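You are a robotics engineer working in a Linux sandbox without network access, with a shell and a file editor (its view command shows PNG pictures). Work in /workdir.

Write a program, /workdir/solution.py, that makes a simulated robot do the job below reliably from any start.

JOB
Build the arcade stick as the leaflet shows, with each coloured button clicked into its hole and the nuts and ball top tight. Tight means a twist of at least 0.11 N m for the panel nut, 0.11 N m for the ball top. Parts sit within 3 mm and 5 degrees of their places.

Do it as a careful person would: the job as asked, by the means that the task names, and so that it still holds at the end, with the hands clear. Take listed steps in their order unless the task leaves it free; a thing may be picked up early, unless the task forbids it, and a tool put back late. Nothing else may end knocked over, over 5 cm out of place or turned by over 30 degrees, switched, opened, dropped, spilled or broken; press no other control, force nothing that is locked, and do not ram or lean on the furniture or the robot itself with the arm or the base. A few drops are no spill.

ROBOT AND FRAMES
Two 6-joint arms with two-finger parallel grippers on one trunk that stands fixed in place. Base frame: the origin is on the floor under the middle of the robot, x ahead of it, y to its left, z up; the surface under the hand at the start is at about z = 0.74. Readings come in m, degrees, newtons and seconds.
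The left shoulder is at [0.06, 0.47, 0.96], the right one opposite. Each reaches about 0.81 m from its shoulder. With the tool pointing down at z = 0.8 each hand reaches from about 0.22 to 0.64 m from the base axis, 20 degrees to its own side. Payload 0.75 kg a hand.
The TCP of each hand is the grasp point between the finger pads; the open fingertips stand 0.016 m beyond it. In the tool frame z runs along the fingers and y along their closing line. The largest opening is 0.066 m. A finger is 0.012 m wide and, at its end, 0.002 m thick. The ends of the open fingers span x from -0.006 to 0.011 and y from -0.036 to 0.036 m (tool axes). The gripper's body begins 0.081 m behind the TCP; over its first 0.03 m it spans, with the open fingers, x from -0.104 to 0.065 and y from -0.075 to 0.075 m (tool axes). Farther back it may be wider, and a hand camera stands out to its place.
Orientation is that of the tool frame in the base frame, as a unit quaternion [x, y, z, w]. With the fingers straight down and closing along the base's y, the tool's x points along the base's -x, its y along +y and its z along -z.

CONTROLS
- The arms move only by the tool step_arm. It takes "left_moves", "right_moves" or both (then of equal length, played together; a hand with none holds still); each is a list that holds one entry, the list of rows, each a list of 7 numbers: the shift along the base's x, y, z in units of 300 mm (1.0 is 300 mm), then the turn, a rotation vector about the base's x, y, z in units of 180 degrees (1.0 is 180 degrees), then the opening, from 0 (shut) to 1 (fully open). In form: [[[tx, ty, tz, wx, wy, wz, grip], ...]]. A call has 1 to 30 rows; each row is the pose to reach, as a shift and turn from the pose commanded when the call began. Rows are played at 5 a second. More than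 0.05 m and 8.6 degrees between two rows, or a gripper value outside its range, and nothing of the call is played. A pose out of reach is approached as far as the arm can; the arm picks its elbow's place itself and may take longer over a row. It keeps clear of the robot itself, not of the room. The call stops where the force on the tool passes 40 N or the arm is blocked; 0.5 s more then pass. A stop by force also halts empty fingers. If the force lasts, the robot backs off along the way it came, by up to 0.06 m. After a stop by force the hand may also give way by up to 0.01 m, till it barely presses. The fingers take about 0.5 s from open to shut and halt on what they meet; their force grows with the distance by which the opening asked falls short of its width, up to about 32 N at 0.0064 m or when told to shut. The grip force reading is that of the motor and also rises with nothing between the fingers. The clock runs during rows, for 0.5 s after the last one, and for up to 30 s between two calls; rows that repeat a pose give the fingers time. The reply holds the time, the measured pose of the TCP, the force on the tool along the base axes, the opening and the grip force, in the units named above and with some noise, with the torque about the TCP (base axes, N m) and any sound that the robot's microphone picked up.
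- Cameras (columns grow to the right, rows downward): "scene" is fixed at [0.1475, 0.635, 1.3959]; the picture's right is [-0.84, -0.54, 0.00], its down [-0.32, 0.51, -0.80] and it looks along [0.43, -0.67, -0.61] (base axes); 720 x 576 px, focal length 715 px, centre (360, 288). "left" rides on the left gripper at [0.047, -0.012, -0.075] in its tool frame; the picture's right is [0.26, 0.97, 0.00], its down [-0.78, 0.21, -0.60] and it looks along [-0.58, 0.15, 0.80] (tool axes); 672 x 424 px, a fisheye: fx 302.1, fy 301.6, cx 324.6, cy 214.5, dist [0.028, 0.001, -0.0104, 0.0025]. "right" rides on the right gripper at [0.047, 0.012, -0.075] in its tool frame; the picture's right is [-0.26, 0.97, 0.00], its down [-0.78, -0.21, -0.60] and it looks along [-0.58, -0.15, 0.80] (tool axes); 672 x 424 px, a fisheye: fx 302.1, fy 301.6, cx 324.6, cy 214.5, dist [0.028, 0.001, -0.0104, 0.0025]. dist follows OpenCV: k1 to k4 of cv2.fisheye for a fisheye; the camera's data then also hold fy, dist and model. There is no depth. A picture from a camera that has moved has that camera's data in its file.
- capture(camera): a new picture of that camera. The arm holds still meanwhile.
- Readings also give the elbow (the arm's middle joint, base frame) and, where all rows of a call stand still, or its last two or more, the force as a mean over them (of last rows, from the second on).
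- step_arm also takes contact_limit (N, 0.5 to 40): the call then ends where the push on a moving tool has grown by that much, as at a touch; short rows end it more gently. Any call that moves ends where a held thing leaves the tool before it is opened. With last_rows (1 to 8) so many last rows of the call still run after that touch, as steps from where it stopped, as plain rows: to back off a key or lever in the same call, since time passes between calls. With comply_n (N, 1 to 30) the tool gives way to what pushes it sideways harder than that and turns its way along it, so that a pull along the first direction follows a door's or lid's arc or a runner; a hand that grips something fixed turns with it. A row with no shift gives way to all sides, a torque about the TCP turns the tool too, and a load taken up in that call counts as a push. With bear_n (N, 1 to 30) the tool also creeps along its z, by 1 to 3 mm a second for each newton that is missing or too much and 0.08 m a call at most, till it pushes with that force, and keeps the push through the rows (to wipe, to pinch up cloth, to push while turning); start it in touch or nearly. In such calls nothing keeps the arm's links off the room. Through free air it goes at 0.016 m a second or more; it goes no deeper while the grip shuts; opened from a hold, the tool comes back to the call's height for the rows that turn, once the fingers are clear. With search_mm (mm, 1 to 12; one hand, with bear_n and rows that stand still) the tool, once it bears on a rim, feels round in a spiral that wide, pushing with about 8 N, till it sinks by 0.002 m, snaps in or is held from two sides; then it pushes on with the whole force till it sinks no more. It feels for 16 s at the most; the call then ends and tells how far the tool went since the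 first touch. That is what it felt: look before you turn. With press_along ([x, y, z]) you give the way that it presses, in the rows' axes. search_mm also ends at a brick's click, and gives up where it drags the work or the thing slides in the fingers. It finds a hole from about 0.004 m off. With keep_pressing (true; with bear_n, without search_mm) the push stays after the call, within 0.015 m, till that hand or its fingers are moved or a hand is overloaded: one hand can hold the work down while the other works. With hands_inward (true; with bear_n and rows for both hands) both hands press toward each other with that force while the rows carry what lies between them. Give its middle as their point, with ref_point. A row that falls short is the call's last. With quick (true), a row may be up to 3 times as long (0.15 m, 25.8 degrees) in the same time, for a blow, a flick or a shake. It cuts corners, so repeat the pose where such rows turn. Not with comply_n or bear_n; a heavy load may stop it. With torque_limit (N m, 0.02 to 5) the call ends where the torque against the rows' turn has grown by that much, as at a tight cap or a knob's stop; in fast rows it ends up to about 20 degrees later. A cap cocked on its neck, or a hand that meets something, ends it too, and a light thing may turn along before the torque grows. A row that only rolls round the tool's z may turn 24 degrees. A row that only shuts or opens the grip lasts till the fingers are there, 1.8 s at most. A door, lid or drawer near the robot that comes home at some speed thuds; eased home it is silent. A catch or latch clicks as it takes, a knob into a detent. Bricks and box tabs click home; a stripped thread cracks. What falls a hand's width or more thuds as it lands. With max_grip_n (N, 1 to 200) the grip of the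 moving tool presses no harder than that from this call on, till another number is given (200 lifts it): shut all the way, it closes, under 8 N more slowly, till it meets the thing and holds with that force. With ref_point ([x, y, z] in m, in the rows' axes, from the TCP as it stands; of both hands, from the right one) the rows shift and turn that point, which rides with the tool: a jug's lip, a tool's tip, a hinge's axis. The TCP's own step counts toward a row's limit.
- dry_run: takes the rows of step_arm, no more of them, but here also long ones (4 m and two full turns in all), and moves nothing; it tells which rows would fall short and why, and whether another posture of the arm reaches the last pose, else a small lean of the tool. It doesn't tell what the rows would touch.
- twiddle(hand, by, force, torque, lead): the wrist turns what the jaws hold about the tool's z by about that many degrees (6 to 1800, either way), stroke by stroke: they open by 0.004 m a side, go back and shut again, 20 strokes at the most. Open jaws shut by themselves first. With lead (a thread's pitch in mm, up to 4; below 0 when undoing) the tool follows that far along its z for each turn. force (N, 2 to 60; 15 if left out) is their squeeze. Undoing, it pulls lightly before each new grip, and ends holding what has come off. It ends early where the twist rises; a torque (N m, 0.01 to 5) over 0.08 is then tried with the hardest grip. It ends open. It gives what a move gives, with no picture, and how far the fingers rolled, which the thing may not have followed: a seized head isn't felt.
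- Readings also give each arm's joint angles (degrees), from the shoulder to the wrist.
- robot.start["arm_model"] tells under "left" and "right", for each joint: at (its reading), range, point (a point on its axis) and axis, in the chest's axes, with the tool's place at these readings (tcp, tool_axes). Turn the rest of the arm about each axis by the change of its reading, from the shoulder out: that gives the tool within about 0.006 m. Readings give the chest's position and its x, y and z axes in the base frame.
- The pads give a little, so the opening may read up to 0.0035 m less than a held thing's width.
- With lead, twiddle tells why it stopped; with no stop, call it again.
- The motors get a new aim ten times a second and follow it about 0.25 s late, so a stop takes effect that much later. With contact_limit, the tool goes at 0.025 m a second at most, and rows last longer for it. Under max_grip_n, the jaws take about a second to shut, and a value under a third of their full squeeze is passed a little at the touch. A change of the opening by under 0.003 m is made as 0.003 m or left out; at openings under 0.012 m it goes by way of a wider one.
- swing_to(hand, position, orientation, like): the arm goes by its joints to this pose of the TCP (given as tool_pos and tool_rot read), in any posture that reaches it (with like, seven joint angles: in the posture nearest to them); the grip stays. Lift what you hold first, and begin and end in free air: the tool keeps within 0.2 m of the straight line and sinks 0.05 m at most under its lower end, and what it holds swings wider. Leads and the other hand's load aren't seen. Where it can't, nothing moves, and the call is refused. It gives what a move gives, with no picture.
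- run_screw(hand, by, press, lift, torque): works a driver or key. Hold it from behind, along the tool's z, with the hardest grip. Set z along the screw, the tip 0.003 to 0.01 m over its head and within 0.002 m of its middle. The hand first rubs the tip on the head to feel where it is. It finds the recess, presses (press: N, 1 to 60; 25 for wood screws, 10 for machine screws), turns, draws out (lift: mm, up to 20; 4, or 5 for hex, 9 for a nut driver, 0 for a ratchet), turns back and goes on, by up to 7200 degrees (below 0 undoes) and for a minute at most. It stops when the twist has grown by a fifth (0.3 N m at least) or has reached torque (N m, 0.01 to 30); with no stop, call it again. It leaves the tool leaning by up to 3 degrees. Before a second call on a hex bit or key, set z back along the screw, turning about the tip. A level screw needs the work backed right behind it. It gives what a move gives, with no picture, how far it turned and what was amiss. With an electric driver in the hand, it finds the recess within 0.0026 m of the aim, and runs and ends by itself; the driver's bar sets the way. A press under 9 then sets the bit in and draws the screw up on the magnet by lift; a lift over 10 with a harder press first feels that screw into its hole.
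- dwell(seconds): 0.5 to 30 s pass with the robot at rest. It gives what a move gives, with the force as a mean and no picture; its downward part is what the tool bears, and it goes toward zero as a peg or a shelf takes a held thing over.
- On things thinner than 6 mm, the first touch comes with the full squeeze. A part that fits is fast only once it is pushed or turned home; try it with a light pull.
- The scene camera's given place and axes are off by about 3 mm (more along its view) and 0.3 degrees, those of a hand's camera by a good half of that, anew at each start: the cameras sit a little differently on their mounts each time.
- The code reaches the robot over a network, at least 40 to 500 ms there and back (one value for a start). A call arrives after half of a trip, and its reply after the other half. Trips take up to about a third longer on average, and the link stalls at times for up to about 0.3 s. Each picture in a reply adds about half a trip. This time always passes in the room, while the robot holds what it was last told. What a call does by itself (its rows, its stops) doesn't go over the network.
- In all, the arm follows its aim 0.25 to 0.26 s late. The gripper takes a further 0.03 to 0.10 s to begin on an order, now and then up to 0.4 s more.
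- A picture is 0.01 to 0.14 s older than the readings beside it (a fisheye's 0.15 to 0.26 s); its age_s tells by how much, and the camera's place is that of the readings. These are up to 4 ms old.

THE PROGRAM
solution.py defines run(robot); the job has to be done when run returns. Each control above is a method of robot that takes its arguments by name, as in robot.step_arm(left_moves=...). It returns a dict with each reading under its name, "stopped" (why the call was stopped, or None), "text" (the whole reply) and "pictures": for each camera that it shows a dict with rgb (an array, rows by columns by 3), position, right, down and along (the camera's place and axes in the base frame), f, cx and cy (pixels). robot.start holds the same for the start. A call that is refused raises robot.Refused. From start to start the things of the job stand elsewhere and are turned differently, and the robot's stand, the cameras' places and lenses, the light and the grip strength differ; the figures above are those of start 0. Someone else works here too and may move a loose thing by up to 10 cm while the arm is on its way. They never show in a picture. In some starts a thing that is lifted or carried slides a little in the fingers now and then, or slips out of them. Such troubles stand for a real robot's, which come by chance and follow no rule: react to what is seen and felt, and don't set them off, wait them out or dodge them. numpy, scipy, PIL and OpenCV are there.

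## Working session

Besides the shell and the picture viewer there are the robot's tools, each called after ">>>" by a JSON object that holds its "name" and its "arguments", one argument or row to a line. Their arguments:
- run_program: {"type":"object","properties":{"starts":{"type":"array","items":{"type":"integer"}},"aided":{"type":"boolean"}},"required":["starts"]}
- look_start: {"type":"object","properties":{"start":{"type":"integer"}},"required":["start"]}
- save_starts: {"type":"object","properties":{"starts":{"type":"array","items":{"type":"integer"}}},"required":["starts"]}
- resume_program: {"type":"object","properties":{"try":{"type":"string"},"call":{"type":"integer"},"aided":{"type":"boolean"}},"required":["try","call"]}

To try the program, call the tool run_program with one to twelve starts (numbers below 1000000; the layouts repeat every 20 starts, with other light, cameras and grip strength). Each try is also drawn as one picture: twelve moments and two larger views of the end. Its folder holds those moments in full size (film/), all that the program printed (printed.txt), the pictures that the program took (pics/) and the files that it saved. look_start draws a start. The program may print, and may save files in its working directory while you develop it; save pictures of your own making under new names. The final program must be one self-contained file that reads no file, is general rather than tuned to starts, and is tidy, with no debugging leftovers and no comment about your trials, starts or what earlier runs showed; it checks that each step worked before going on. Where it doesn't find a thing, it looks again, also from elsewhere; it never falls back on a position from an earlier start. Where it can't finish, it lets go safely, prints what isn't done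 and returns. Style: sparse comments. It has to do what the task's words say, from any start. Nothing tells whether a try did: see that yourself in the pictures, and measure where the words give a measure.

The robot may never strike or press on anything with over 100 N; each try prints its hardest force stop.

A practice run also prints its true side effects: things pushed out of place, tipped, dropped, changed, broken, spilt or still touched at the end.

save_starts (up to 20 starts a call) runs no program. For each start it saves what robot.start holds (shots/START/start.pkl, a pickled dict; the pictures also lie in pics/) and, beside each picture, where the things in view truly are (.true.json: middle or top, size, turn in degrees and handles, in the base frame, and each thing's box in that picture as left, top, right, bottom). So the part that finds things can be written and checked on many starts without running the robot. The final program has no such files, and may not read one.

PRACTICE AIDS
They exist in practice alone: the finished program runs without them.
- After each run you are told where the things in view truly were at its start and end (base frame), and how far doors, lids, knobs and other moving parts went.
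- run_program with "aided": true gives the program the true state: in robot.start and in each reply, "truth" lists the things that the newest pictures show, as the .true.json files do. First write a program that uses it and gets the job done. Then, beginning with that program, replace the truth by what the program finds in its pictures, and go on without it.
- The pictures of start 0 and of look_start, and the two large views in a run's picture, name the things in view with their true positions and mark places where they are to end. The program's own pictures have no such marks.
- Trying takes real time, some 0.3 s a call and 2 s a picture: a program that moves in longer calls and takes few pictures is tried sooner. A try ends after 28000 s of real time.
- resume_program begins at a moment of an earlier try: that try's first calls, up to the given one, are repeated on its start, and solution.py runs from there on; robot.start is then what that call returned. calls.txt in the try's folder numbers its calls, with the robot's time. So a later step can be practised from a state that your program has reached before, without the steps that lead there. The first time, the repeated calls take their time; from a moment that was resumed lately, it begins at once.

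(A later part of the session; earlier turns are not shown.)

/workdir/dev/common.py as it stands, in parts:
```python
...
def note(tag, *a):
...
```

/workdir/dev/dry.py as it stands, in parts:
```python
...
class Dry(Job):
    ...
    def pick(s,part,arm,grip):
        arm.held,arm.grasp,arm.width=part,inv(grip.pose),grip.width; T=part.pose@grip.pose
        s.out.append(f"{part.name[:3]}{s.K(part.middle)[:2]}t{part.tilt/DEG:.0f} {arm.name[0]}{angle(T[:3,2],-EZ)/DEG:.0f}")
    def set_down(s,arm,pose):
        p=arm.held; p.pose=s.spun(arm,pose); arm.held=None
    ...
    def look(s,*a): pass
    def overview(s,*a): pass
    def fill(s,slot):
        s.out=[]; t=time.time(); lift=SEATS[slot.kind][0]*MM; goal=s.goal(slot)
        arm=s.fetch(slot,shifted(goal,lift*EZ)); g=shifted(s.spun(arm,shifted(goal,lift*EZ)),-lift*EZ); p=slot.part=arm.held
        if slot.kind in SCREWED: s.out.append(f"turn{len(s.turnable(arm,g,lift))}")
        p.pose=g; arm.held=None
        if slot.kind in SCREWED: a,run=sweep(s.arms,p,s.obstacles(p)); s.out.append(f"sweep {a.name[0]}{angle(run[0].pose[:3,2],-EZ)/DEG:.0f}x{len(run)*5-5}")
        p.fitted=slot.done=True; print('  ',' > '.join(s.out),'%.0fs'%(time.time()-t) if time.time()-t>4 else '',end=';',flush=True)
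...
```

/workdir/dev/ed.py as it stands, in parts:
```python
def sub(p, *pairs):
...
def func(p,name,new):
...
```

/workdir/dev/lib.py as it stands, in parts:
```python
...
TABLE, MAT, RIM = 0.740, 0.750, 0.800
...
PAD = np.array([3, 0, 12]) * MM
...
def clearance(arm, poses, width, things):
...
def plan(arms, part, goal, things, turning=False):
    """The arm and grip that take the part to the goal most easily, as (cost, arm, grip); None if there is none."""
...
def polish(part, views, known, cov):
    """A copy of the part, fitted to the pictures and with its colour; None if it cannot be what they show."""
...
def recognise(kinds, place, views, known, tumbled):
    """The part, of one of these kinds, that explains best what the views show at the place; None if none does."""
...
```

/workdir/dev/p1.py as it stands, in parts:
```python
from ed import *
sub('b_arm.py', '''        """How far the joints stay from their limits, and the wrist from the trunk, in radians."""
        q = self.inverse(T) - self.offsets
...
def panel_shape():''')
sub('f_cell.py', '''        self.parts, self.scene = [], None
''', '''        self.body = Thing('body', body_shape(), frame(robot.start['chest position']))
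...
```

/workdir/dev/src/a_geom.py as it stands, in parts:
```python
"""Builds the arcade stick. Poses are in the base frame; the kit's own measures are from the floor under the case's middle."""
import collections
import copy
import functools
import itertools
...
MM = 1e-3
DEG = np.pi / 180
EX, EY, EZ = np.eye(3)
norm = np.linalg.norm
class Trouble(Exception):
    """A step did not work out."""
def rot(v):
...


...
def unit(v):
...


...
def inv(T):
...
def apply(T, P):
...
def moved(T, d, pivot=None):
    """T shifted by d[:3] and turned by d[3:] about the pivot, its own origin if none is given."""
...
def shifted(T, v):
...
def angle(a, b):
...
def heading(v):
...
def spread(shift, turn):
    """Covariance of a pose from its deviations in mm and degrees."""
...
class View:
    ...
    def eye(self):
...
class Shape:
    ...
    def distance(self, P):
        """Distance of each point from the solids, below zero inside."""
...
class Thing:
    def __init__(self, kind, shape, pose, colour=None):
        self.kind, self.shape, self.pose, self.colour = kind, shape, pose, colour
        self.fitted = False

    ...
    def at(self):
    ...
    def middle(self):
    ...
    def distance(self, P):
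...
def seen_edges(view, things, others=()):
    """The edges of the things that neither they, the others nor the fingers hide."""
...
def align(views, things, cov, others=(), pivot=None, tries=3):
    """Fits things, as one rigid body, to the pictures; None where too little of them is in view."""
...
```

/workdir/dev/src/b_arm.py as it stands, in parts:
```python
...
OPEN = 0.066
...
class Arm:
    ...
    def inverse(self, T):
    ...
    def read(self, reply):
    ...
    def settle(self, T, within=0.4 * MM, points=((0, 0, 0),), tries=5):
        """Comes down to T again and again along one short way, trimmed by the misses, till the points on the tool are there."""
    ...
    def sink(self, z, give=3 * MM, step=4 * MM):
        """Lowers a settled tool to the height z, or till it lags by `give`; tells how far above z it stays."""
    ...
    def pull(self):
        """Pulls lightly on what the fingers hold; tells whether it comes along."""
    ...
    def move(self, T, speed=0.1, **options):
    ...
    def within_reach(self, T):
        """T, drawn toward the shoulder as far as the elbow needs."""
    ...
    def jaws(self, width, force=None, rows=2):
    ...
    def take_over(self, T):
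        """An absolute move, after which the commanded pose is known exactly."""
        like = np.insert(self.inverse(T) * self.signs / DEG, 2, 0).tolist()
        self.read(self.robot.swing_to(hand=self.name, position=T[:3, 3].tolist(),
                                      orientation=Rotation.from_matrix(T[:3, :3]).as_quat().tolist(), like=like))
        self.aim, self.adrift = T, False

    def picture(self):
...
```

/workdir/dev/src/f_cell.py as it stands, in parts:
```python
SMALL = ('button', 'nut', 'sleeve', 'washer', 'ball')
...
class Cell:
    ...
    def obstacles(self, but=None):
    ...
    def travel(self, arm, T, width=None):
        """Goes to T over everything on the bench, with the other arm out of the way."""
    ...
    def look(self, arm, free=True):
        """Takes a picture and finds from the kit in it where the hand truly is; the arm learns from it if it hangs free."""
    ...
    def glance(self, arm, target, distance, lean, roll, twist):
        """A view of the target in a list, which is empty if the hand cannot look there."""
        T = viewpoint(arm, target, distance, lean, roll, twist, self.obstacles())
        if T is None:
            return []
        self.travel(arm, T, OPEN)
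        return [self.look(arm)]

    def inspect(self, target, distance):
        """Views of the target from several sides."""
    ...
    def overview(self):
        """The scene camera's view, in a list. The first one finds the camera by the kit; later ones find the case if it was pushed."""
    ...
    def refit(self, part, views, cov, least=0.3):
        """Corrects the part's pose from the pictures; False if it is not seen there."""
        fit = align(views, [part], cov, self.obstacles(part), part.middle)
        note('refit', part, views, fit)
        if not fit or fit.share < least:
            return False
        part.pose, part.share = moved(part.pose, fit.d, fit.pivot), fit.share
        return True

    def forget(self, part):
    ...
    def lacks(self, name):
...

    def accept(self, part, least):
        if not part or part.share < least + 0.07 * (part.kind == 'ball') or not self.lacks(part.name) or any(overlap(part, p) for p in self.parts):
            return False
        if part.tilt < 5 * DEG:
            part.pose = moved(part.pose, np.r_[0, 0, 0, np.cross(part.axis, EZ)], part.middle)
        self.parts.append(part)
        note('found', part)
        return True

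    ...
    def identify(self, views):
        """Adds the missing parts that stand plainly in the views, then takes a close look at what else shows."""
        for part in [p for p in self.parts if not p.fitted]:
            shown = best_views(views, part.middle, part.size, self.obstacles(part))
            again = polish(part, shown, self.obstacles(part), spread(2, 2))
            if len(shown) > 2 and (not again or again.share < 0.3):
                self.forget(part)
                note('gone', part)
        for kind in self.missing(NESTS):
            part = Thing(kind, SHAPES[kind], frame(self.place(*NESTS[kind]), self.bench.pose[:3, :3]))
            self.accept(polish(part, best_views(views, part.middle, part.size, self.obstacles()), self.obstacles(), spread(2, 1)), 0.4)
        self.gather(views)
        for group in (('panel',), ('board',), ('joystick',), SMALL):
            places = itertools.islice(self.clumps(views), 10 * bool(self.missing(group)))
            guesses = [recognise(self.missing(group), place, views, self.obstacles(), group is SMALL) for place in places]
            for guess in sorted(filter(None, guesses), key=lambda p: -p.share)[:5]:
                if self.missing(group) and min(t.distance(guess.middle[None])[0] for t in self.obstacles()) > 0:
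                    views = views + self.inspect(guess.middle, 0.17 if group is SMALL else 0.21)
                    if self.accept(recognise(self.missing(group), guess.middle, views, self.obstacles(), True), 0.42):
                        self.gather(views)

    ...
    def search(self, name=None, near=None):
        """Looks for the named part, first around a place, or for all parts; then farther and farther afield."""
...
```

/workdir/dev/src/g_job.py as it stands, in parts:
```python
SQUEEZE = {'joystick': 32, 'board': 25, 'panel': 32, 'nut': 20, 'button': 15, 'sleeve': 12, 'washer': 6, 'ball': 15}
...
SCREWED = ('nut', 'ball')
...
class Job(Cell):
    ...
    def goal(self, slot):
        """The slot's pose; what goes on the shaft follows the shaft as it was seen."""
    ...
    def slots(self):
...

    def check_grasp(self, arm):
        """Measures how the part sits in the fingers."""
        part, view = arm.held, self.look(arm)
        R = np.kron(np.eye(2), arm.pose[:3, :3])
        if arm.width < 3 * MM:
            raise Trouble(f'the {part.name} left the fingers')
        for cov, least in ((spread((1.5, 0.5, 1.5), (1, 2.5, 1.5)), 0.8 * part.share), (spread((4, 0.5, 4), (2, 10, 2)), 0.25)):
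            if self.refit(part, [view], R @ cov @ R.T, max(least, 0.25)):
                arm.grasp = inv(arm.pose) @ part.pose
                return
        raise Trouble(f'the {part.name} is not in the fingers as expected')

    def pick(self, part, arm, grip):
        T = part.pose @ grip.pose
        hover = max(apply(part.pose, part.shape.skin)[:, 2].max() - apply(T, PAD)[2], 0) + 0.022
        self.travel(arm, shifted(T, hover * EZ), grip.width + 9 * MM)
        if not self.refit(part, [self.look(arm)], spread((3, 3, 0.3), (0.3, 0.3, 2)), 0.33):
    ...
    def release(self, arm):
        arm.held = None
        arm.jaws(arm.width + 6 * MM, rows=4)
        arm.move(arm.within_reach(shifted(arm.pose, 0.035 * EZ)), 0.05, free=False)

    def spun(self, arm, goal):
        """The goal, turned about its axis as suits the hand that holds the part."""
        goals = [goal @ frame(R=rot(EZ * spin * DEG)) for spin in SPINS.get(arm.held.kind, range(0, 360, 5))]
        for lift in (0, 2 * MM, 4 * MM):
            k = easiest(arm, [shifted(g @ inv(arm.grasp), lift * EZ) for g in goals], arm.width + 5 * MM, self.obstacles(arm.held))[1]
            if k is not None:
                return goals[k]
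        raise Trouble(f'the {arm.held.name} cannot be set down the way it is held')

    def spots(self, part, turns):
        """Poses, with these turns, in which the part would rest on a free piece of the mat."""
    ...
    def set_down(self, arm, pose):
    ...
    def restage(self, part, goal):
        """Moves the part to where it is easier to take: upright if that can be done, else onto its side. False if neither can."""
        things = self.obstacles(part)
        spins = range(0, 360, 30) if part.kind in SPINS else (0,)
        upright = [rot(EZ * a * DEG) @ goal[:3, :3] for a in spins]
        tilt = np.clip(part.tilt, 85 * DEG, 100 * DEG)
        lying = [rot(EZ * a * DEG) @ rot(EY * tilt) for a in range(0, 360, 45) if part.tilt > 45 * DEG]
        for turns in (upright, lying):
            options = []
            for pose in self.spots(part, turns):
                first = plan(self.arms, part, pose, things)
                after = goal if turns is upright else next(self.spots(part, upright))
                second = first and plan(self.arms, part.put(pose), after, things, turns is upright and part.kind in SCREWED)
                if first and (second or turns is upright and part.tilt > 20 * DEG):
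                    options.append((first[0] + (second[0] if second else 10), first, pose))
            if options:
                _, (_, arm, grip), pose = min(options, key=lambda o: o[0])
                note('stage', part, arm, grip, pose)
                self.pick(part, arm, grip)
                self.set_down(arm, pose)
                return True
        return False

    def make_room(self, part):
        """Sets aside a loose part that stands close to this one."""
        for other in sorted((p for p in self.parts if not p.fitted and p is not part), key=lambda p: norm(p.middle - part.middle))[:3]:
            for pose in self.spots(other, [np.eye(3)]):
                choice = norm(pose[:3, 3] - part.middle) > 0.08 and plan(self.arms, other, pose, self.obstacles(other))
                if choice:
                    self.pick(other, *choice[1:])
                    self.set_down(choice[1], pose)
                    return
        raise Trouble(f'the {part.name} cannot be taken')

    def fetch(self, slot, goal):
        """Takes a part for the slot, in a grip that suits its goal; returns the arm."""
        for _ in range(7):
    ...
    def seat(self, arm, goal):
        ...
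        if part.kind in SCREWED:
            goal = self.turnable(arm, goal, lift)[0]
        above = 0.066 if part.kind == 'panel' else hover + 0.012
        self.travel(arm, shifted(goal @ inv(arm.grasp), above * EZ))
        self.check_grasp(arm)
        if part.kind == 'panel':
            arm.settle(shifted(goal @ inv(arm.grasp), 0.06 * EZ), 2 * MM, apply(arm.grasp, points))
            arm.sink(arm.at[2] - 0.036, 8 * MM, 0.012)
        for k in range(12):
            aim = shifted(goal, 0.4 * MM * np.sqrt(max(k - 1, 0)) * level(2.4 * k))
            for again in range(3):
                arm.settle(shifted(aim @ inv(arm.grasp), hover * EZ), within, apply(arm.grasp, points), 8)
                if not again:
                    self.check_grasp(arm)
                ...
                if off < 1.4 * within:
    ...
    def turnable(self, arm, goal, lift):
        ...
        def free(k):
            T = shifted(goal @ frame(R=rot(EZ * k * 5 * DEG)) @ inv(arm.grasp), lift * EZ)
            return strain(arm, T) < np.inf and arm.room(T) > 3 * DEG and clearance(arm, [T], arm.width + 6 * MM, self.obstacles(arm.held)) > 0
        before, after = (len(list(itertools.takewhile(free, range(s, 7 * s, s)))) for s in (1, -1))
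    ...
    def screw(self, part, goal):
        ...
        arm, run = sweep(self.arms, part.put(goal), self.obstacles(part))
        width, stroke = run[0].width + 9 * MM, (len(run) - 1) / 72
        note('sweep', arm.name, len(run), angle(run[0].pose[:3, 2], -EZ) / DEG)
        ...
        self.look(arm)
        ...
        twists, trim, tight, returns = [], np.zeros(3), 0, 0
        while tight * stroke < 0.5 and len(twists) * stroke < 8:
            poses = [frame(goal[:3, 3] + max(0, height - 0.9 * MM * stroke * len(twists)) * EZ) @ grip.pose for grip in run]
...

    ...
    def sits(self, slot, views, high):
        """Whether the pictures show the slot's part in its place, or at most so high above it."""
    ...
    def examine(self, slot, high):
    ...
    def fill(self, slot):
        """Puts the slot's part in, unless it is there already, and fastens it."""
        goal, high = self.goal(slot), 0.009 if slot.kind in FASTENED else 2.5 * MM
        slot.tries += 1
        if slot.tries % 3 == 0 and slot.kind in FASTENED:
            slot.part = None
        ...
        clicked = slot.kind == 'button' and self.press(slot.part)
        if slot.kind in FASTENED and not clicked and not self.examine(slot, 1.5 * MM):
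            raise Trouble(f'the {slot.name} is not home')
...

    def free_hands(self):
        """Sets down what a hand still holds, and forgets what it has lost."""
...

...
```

```bash
cd /workdir/dev; cat > p3.py <<'E'
from ed import *
sub('a_geom.py', 'self.fitted = False', 'self.fitted = self.checked = False', 'import collections\n', 'import collections\nimport contextlib\n')
func('g_job.py','check_grasp','''    def check_grasp(self, arm):
        """Measures how the part sits in the fingers; a bigger slip has to explain the picture clearly better."""
        part, view, best = arm.held, self.look(arm), None
        R = np.kron(np.eye(2), arm.pose[:3, :3])
        if arm.width < 3 * MM:
            raise Trouble(f'the {part.name} left the fingers')
        for slip in (((1.5, 0.5, 1.5), (1, 2.5, 1.5)), ((4, 0.5, 4), (2, 10, 2)), ((2, 1, 2), 9)):
            fit = align([view], [part], R @ spread(*slip) @ R.T, self.obstacles(part), apply(arm.pose, PAD))
            if fit and (not best or fit.merit > 1.15 * best.merit + 2):
                best = fit
        note('refit', part, [view], best)
        if not best or best.share < 0.27:
            raise Trouble(f'the {part.name} is not in the fingers as expected')
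        part.pose = moved(part.pose, best.d, best.pivot)
        arm.grasp = inv(arm.pose) @ part.pose
''')
func('g_job.py','pick','''    def review(self, part):
        """Finds a part afresh from close by."""
        views, known = self.inspect(part.middle, 0.14 + 0.6 * part.size), self.obstacles(part)
        fits = polish(part, views, known, spread(3, 3)), recognise([part.kind], part.middle, views, known, True)
        self.forget(part)
        self.accept(max(filter(None, fits), key=lambda p: p.merit, default=None), 0.42, True)

    def pick(self, part, arm, grip):
        """Takes the part, unless it first has to be looked at again; tells whether it did."""
        tilted = part.tilt > 0.5 * DEG
        if tilted and not part.checked:
            return self.review(part)
        T = part.pose @ grip.pose
        hover = max(apply(part.pose, part.shape.skin)[:, 2].max() - apply(T, PAD)[2], 0) + 0.022
        self.travel(arm, shifted(T, hover * EZ), grip.open)
        view, cov = self.look(arm), spread((3, 3, 0.6), 2 if tilted else (0.3, 0.3, 2))
        hidden = len(seen_edges(view, [part], self.obstacles(part))[0]) < 25
        if not (self.refit(part, [view], cov, 0.33 if part.checked else 0.47) or hidden and part.checked):
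            arm.shunned += [arm.inverse(T)] * part.checked
            return self.review(part)
        T = part.pose @ grip.pose
        arm.settle(shifted(T, (hover - 0.012) * EZ), MM, [PAD], 3)
        short = arm.sink(T[2, 3], step=6 * MM)
        note('at pick', arm, T, short)
        arm.held, arm.grip, arm.grasp = part, grip, inv(arm.pose) @ part.pose
        if short < 4 * MM:
            with contextlib.suppress(Trouble):
                arm.jaws(0, SQUEEZE[part.kind], 6)
            note('shut', arm, grip)
        if short >= 4 * MM or arm.adrift or not -5.5 * MM < arm.width - grip.width < 3 * MM:
            arm.shunned.append(arm.inverse(T))
            self.release(arm)
            self.review(part)
            raise Trouble(f'the fingers missed the {part.name}')
        if self.case.distance(part.at[None])[0] < 0.04 and part.at[2] > 0.772 and part.size < 0.05 and not arm.pull():
            self.release(arm)
            raise Trouble(f'the {part.name} sits fast')
        arm.move(arm.within_reach(shifted(arm.pose, 0.025 * EZ)), 0.04)
        self.check_grasp(arm)
        return True
''')
sub('g_job.py', 'arm.jaws(arm.width + 6 * MM, rows=4)', 'arm.jaws(max(arm.width + 6 * MM, arm.grip.loose), rows=4)',
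'for g in goals], arm.width + 5 * MM, self', 'for g in goals], arm.grip.loose, self',
'clearance(arm, [T], arm.width + 6 * MM, self', 'clearance(arm, [T], arm.grip.loose, self',
'''            self.forget(part)
            views = self.inspect(part.middle, 0.14 + part.size)
            self.accept(recognise([part.kind], part.middle, views, self.obstacles(), True), 0.42)
''', '''            self.review(part)
''', '''        tilt = np.clip(part.tilt, 85 * DEG, 100 * DEG)
        lying = [rot(EZ * a * DEG) @ rot(EY * tilt) for a in range(0, 360, 45) if part.tilt > 45 * DEG]
''', '''        tip = rot(unit(np.cross(EZ, part.axis) + 1e-6 * EX) * (np.clip(part.tilt, 85 * DEG, 100 * DEG) - part.tilt))
        lying = [rot(EZ * a * DEG) @ tip @ part.pose[:3, :3] for a in range(0, 360, 45) if part.tilt > 45 * DEG]
''', '''                self.pick(part, arm, grip)
                self.set_down(arm, pose)
''', '''                if self.pick(part, arm, grip):
                    self.set_down(arm, pose)
''', 'for k in range(12):', 'for k in range(9):', 'while tight * stroke < 0.5', 'while tight * stroke < 0.7',
'run[0].width + 9 * MM', 'run[0].open', 'self.examine(slot, 1.5 * MM)', 'self.examine(slot, 2.4 * MM)',
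'''        slot.tries += 1
''', '''        slot.tries += 1
''')
func('g_job.py','make_room','''    def make_room(self, part):
        """Sets aside a small part that stands close to this one; False if there is none to move."""
        others = [p for p in self.parts if p.kind in SMALL and p is not part and all(p is not s.part for s in self.slots)]
        for other in sorted(others, key=lambda p: part.distance(p.middle[None])[0]):
            for pose in self.spots(other, [np.eye(3)]) if part.distance(other.middle[None])[0] < 0.045 else ():
                choice = part.distance(pose[None, :3, 3])[0] > 0.06 and plan(self.arms, other, pose, self.obstacles(other))
                if choice:
                    note('stage', other, *choice[1:], pose)
                    if self.pick(other, *choice[1:]):
                        self.set_down(choice[1], pose)
                    return True
        return False
''')
func('g_job.py','fetch','''    def rehearse(self, arm, T):
        """The panel will hide the case, so the empty hand first learns its errors there; and what it will cover must still sit right."""
        self.travel(arm, T, 0.045)
        view = self.look(arm)
        for slot in self.slots[:2] * (self.slots[2].tries > 1):
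            if not (self.sits(slot, [view], 2.5 * MM) or self.examine(slot, 2.5 * MM)):
                slot.done = False
                self.forget(slot.part)
                raise Trouble(f'the {slot.name} has come out of its place')

    def fetch(self, slot, goal):
        """Takes a part for the slot, in a grip that suits its goal; returns the arm."""
        for _ in range(9):
            if self.lacks(slot.name):
                self.search(slot.name, self.lost_at)
            loose = sorted(self.loose(slot), key=lambda p: (p.tilt > 20 * DEG, norm(p.at - goal[:3, 3])))
            if not loose:
                raise Trouble(f'no {slot.name} is in sight')
            choices = ((p, plan(self.arms, p, goal, self.obstacles(p), p.kind in SCREWED)) for p in loose if p.tilt < 20 * DEG)
            part, (cost, arm, grip) = next(((p, choice) for p, choice in choices if choice), (None, [None] * 3))
            if part:
                note('plan', part, cost, arm, grip)
                if part.kind == 'panel' and norm(part.at - goal[:3, 3]) > 0.15:
                    self.rehearse(arm, shifted(goal @ grip.pose, 0.02 * EZ))
                if self.pick(part, arm, grip):
                    return arm
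            elif not any(self.restage(p, goal) for p in loose) and not any(self.make_room(p) for p in loose):
                self.review(loose[0])
                break
        raise Trouble(f'the {slot.name} cannot be brought to its place')
''')
func('g_job.py','free_hands','''    def free_hand(self, arm):
        """Sets down what the hand still holds, if need be where it is, and forgets what it has lost."""
        part = arm.held
        turns = [rot(EZ * heading(part.pose[:3, 0]))] * (part.tilt < 20 * DEG) + [rot(EZ * a * DEG) @ part.pose[:3, :3] for a in (0, 60, -60)]
        for pose in self.spots(part, turns):
            if arm.held and arm.width > 3 * MM:
                with contextlib.suppress(Trouble):
                    self.set_down(arm, pose)
        if arm.held:
            with contextlib.suppress(Trouble):
                arm.sink(TABLE if arm.width > 3 * MM else np.inf, step=8 * MM)
            self.forget(part)
            self.release(arm)

    def recover(self):
        for arm in self.arms:
            with contextlib.suppress(Trouble):
                if arm.held:
                    self.free_hand(arm)
        with contextlib.suppress(Trouble):
            self.overview()
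''')
func('g_job.py','build','''    def next_slot(self):
        """An open slot of the first open step; one that keeps failing waits for the others, and is given up in the end."""
        step = next((step for step in self.steps if not all(slot.done for slot in step)), [])
        return min((slot for slot in step if not slot.done and slot.tries < 8), key=lambda slot: slot.tries // 4, default=None)

    def build(self):
        for slot in iter(self.next_slot, None):
            note('SLOT', self, slot)
            try:
                self.fill(slot)
            except Trouble as trouble:
                note('TROUBLE', trouble)
                print(trouble)
                self.recover()
''')
sub('f_cell.py', '''    def accept(self, part, least):''', '''    def accept(self, part, least, checked=False):''', '''        self.parts.append(part)
''', '''        part.fitted, part.checked = False, checked
        self.parts.append(part)
''', 'self.obstacles(), True), 0.42):', 'self.obstacles(), True), 0.42, True):',
'''        if T is None:
            return []
        self.travel(arm, T, OPEN)
        return [self.look(arm)]
''', '''        if T is not None:
            with contextlib.suppress(Trouble):
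                self.travel(arm, T, OPEN)
                return [self.look(arm)]
        return []
''', 'part.pose, part.share = moved(part.pose, fit.d, fit.pivot), fit.share', 'part.pose = moved(part.pose, fit.d, fit.pivot)')
sub('b_arm.py', '''        self.read(self.robot.swing_to(hand=self.name, position=T[:3, 3].tolist(),
                                      orientation=Rotation.from_matrix(T[:3, :3]).as_quat().tolist(), like=like))
        self.aim, self.adrift = T, False
''', '''        self.adrift = False
        with contextlib.suppress(self.robot.Refused):
            self.read(self.robot.swing_to(hand=self.name, position=T[:3, 3].tolist(),
                                          orientation=Rotation.from_matrix(T[:3, :3]).as_quat().tolist(), like=like))
            self.aim = T
''')
E
python3 p3.py; sed -i "s/print('\\\\n==',st)/print('\\\\n==',st)/" dry.py; python3 - <<'E'
s=open('/workdir/dev/dry.py').read()
s=s.replace("arm.held,arm.grasp,arm.width=part,inv(grip.pose),grip.width; T","arm.held,arm.grip,arm.grasp,arm.width=part,grip,inv(grip.pose),grip.width; T")
s=s.replace("""{angle(T[:3,2],-EZ)/DEG:.0f}")\n""","""{angle(T[:3,2],-EZ)/DEG:.0f}"); return True\n""")
s=s.replace("    def overview(s,*a): pass","    def overview(s,*a): pass\n    def review(s,*a): pass\n    def recover(s): print(s.out)")
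s=s.replace("s.out=[]; t=time.time();","slot.tries+=4; s.out=[]; t=time.time();")
s=s.replace("    def review(s,*a): pass","    def review(s,*a): pass\n    def rehearse(s,*a): pass")
open('/workdir/dev/dry.py','w').write(s)
E
./mk.sh common.py s3.py; export OMP_NUM_THREADS=1 OPENBLAS_NUM_THREADS=1; (timeout 550 python3 dry.py "[(34,0),(34,7)]" > o1.txt 2>&1 &); timeout 550 python3 dry.py "[(34,17),(34,9)]" > o2.txt 2>&1; sleep 5; cat o1.txt o2.txt
```

```text
== 0
   joy[-229  -13]t12 l42 ;the board cannot be brought to its place
[]
the board cannot be brought to its place
[]

== 7
   joy[-191  -67]t0 l10 ;   boa[-150   90]t0 r10 ;   pan[-36 238]t0 l20 ;   nut[-117  -96]t0 r0 > turn13 > sweep r0x180 ;   nut[-103 -146]t0 r10 > turn9 > sweep r15x150 ;   nut[-134 -300]t0 r30 > turn13 > sweep l0x180 ;   nut[  48 -338]t42 r33 > nut[-145  -20]t0 l10 > turn9 > sweep l15x150 6s;   blu[-136 -230]t0 r20 ;   red[ -41 -236]t0 r15 ;   yel[  11 -182]t0 r10 ;   whi[ -41 -182]t0 r5 ;   whi[  63 -237]t0 r15 ;   yel[  11 -237]t0 r10 ;   blu[ -72 -344]t9 r8 ;   red[  -4 -361]t0 r0 ;   sle[ -70 -139]t0 r30 ;   was[-167 -165]t0 r30 ;no ball is in sight
[]
no ball is in sight
[]

== 17
   joy[-277  -30]t90 r20 > joy[-170  -40]t90 l42 > joy[-170  -40]t0 l15 18s;   boa[-149   90]t0 r15 ;   pan[-35 238]t0 l30 ;   nut[ -96 -187]t0 r0 > turn13 > sweep r0x180 ;   nut[ -91 -271]t0 r15 > turn13 > sweep r15x130 ;   nut[-150 -226]t0 r35 > turn13 > sweep l0x180 ;   nut[-145 -373]t5 r5 > nut[-145  -20]t0 l20 > turn13 > sweep l20x110 4s;   blu[  63 -291]t0 r25 ;   red[ -41 -236]t0 r20 ;   yel[-121 -106]t0 r15 ;   whi[ -41 -183]t0 r10 ;   whi[ -79 -363]t0 r20 ;   yel[ -17 -351]t0 r15 ;   blu[  43 -365]t0 r10 ;   red[  11 -291]t0 r5 ;   sle[-173 -116]t0 l25 ;   was[-167 -165]t0 r35 ;   bal[-166 -298]t0 r35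 > turn13 > sweep l15x140 ;
== 9
   joy[-164  -48]t0 r25 ;   boa[-149   90]t0 r10 ;   pan[-35 238]t0 l35 ;   nut[-102 -194]t0 r0 > turn13 > sweep r0x180 ;   nut[-102 -305]t0 r10 > turn9 > sweep r15x160 ;   nut[ -55 -368]t0 r25 > turn13 > sweep l0x180 ;   nut[  59 -373]t0 r50 > turn8 > sweep l25x80 ;   blu[  63 -291]t0 r20 ;   red[ -40 -236]t0 r15 ;   yel[  11 -236]t0 r10 ;   whi[  63 -236]t0 r5 ;   whi[ -93 -240]t0 r15 ;   yel[-138 -366]t0 r10 ;   blu[   3 -366]t0 r5 ;   red[-165 -289]t0 r0 ;   sle[  68 -149]t0 r25 ;   was[-167 -165]t0 r25 ;   bal[-166 -239]t0 r30 > turn13 > sweep l25x110 ;
```

```bash
cd /workdir/dev; ls; wc -l src/*.py; cat mk.sh; cat common.py; cat s3.py
```

```text
D15.pkl
D6.pkl
ba.py
ba2.pkl
ba2.py
cam.py
common.py
common_v2.py
dry.py
e1.py
e10.py
e11.py
e2.py
e3.py
e4.py
e5.py
e6.py
e7.py
e8.py
e9.py
ed.py
explib.py
f.sh
found_0.pkl
found_1.pkl
found_10.pkl
found_2.pkl
found_3.pkl
found_4.pkl
found_5.pkl
found_6.pkl
found_7.pkl
found_8.pkl
found_9.pkl
g.pkl
g2.pkl
g3_1.0.pkl
g3_2.0.pkl
g4.pkl
harness.py
jt.py
kin.py
lags.pkl
lib.py
mk.sh
mont.py
o1.txt
o2.txt
p1.py
p2.py
p3.py
pf2.py
pfit.py
plt.py
poses15.pkl
poses6.pkl
poses6b.pkl
r1.py
r2.py
r3.py
r3a.py
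r4.py
r4a.py
r5.py
r6.py
r7.py
r8.py
rl.py
s1.py
s2.py
s3.py
show.py
src
src_v0
src_v1
src_v2
src_v3
src_v4
src_v5
sv.py
t.py
t1.py
t10.py
t11.py
t12.py
t13.py
t14.py
t15.py
t16.py
t17.py
t18.py
t19.py
t2.py
t20.py
t21.py
t22.py
t23.py
t24.py
t25.py
t26.py
t27.py
t28.py
t29.py
t3.py
t30.py
t31.py
t32.py
t33.py
t34.py
t35.py
t36.py
t37.py
t38.py
t39.py
t4.py
t40.py
t41.py
t42.py
t43.py
t44.py
t45.py
t46.py
t47.py
t48.py
t49.py
t5.py
t50.py
t51.py
t52.py
t53.py
t54.py
t55.py
t56.py
t57.py
t58.py
t59.py
t6.py
t60.py
t61.py
t62.py
t63.py
t64.py
t65.py
t66.py
t67.py
t7.py
t70.py
t71.py
t72.py
t73.py
t74.py
t75.py
t76.py
t77.py
t78.py
t79.py
t8.py
t80.py
t9.py
trk.py
truth.py
x1.py
x2.py
zoom.py
  493 src/a_geom.py
  323 src/b_arm.py
  156 src/c_kit.py
  155 src/d_plan.py
  156 src/e_find.py
  220 src/f_cell.py
  414 src/g_job.py
 1917 total
#!/bin/bash
cd /workdir/dev; cat src/[a-x]_*.py > lib.py; cat lib.py harness.py "$@" > /workdir/solution.py; echo "def note(*a): pass" >> lib.py
if [ -n "$CK" ]; then python3 -c "
import base64,zlib,sys,pickle
b=open('/workdir/runs/$CK','rb').read(); print('resume at call',pickle.loads(b)[0],file=sys.stderr); print('CK =',base64.b64encode(zlib.compress(b)))" >> /workdir/solution.py; fi
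python3 -m py_compile /workdir/solution.py

CELL = []
def K(p): return apply(inv(CELL[0].bench.pose), p) * 1e3
def tell(p): return f'{p.name} {K(p.middle).round(1)} t{p.tilt / DEG:.0f} s{getattr(p, "share", 0):.2f}'
def state(c):
    arms = [{k: v for k, v in vars(a).items() if k not in ('robot', 'held', 'reply')} for a in c.arms]
    parts = [{k: v for k, v in vars(p).items() if k != 'shape'} for p in c.parts]
    slots = [(c.parts.index(s.part) if s.part else None, s.done, s.tries) for s in c.slots]
    return len(Spy.calls), c.bench.pose, c.case.pose, arms, parts, slots, {k: v for k, v in vars(c).items() if k in ('lost_at', 'scene')}
def restore(robot):
    import base64, zlib
    n, kit, case, arms, parts, slots, lost = _pickle.loads(zlib.decompress(base64.b64decode(CK)))
    Spy.calls += [0] * n; c = object.__new__(Job); c.robot = robot; CELL.append(c); vars(c).update(lost); c.steps = steps()
    c.body = Thing('body', body_shape(), frame((0, 0, .96))); c.case, c.bench, c.room, c.tray = (Thing(k, s, kit) for k, s in (('case', case_shape()), ('bench', bench_shape()), ('room', room_shape()), ('tray', tray_shape()))); c.case.pose = case
    c.parts = []
    for p in parts: t = Thing(p['kind'], SHAPES[p['kind']], None); vars(t).update(p); c.parts.append(t)
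    for s, (k, s.done, s.tries) in zip(c.slots, slots): s.part = None if k is None else c.parts[k]
    c.arms = c.left, c.right = object.__new__(Arm), object.__new__(Arm); r = robot.dwell(seconds=0.5)
    for a, s in zip(c.arms, arms): vars(a).update(s); a.robot = robot; a.held = None; a.read(r)
    return c
T0 = _time.time()
def note(tag, *a):
    if tag == 'look':
        arm, v, f = a
        say('look', arm.name, K(arm.at), *(('innov', mmdeg(-f.d), 'n %d sh %.2f' % (f.count, f.share), 'sd', np.sqrt(np.diag(f.cov))[:3] * 1e3) if f else ()), '' if v.sure else 'BAD')
        w = copy.copy(v)
        if v.sure: w.pose = inv(moved(np.eye(4), f.d, f.pivot)) @ v.pose
        c = CELL[0]
        keep('look', view=w, hand=arm.name, q=arm.q, sure=v.sure, kit=c.bench.pose, case=c.case.pose, parts=[(p.kind, p.pose, p.colour, p.fitted) for p in c.parts])
    elif tag == 'scene': say('scene', *((mmdeg(a[1].d), a[1].share) if a[1] else ())); keep('scene', view=a[0])
    elif tag == 'refit':
        p, vs, f = a
        say('  refit', p.kind, *((mmdeg(f.d), 'n %d sh %.2f' % (f.count, f.share), 'sd', mmdeg(np.sqrt(np.diag(f.cov))), '->', K(moved(p.pose, f.d, f.pivot)[:3, 3])) if f else ('none',)))
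        if f: keep('refit', kind=p.kind, before=p.pose, pose=moved(p.pose, f.d, f.pivot))
    elif tag == 'at pick': say('  at pick err', mmdeg(gap(a[0].pose, a[1])), a[2])
    elif tag == 'shut': say('  shut width %.1f of %.1f' % (a[0].width * 1e3, a[1].width * 1e3), a[0].reply[a[0].name + '_grasp_force'])
    elif tag == 'sink': say('sink', K(a[0] / 1e3), *a[1:])
    elif tag == 'blob': say('blob', K(a[0]).round(), a[1], ' '.join(f"{p.kind[:3]}:{p.share:.2f}/{p.merit:.0f}/t{p.tilt / DEG:.0f}" for p in a[2] if p))
    elif tag in ('found', 'gone'): say(tag, tell(a[0]))
    elif tag == 'shaft': say(tag, K(apply(a[0].pose, .086 * EZ)), a[0].axis)
    elif tag == 'plan': say('PLAN', tell(a[0]), a[2].name, 'cost %.2f lean %.0f' % (a[1], angle(a[3].pose[:3, 2], -EZ) / DEG))
    elif tag == 'stage': say('STAGE', tell(a[0]), a[1].name, 'lean %.0f' % (angle(a[2].pose[:3, 2], -EZ) / DEG), '->', tell(a[0].put(a[3])))
    elif tag == 'SLOT':
        say('SLOT', a[1].name, a[1].nominal[:2, 3] * 1e3, 'clock', a[0].robot.clock, 'real %.0f cpu %.0f mem %.0f' % (_time.time() - T0, _time.process_time(), __import__('resource').getrusage(0).ru_maxrss / 1e3))
        say('truth', [(x['name'][:9], x['centre'], x['yaw'], x['tilt']) for x in a[0].robot.truth or () if x['name'] == 'top panel' or x['centre'][2] > .79])
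        _pickle.dump(state(a[0]), open(f'ck_{len(Spy.calls)}.pkl', 'wb'))
    else: say(tag, *a)

def run(robot):
    robot = Spy(robot)
    if 'CK' in globals(): c = restore(robot)
    else:
        c = Job(robot); CELL.append(c); keep('truth', truth=robot.truth)
        c.prepare(); c.search()
    c.build(); c.park(c.arms)
    say('END', [s.name for st in c.steps for s in st if not s.done], 'clock', robot.clock, 'real %.0f cpu %.0f' % (_time.time() - T0, _time.process_time()))
```

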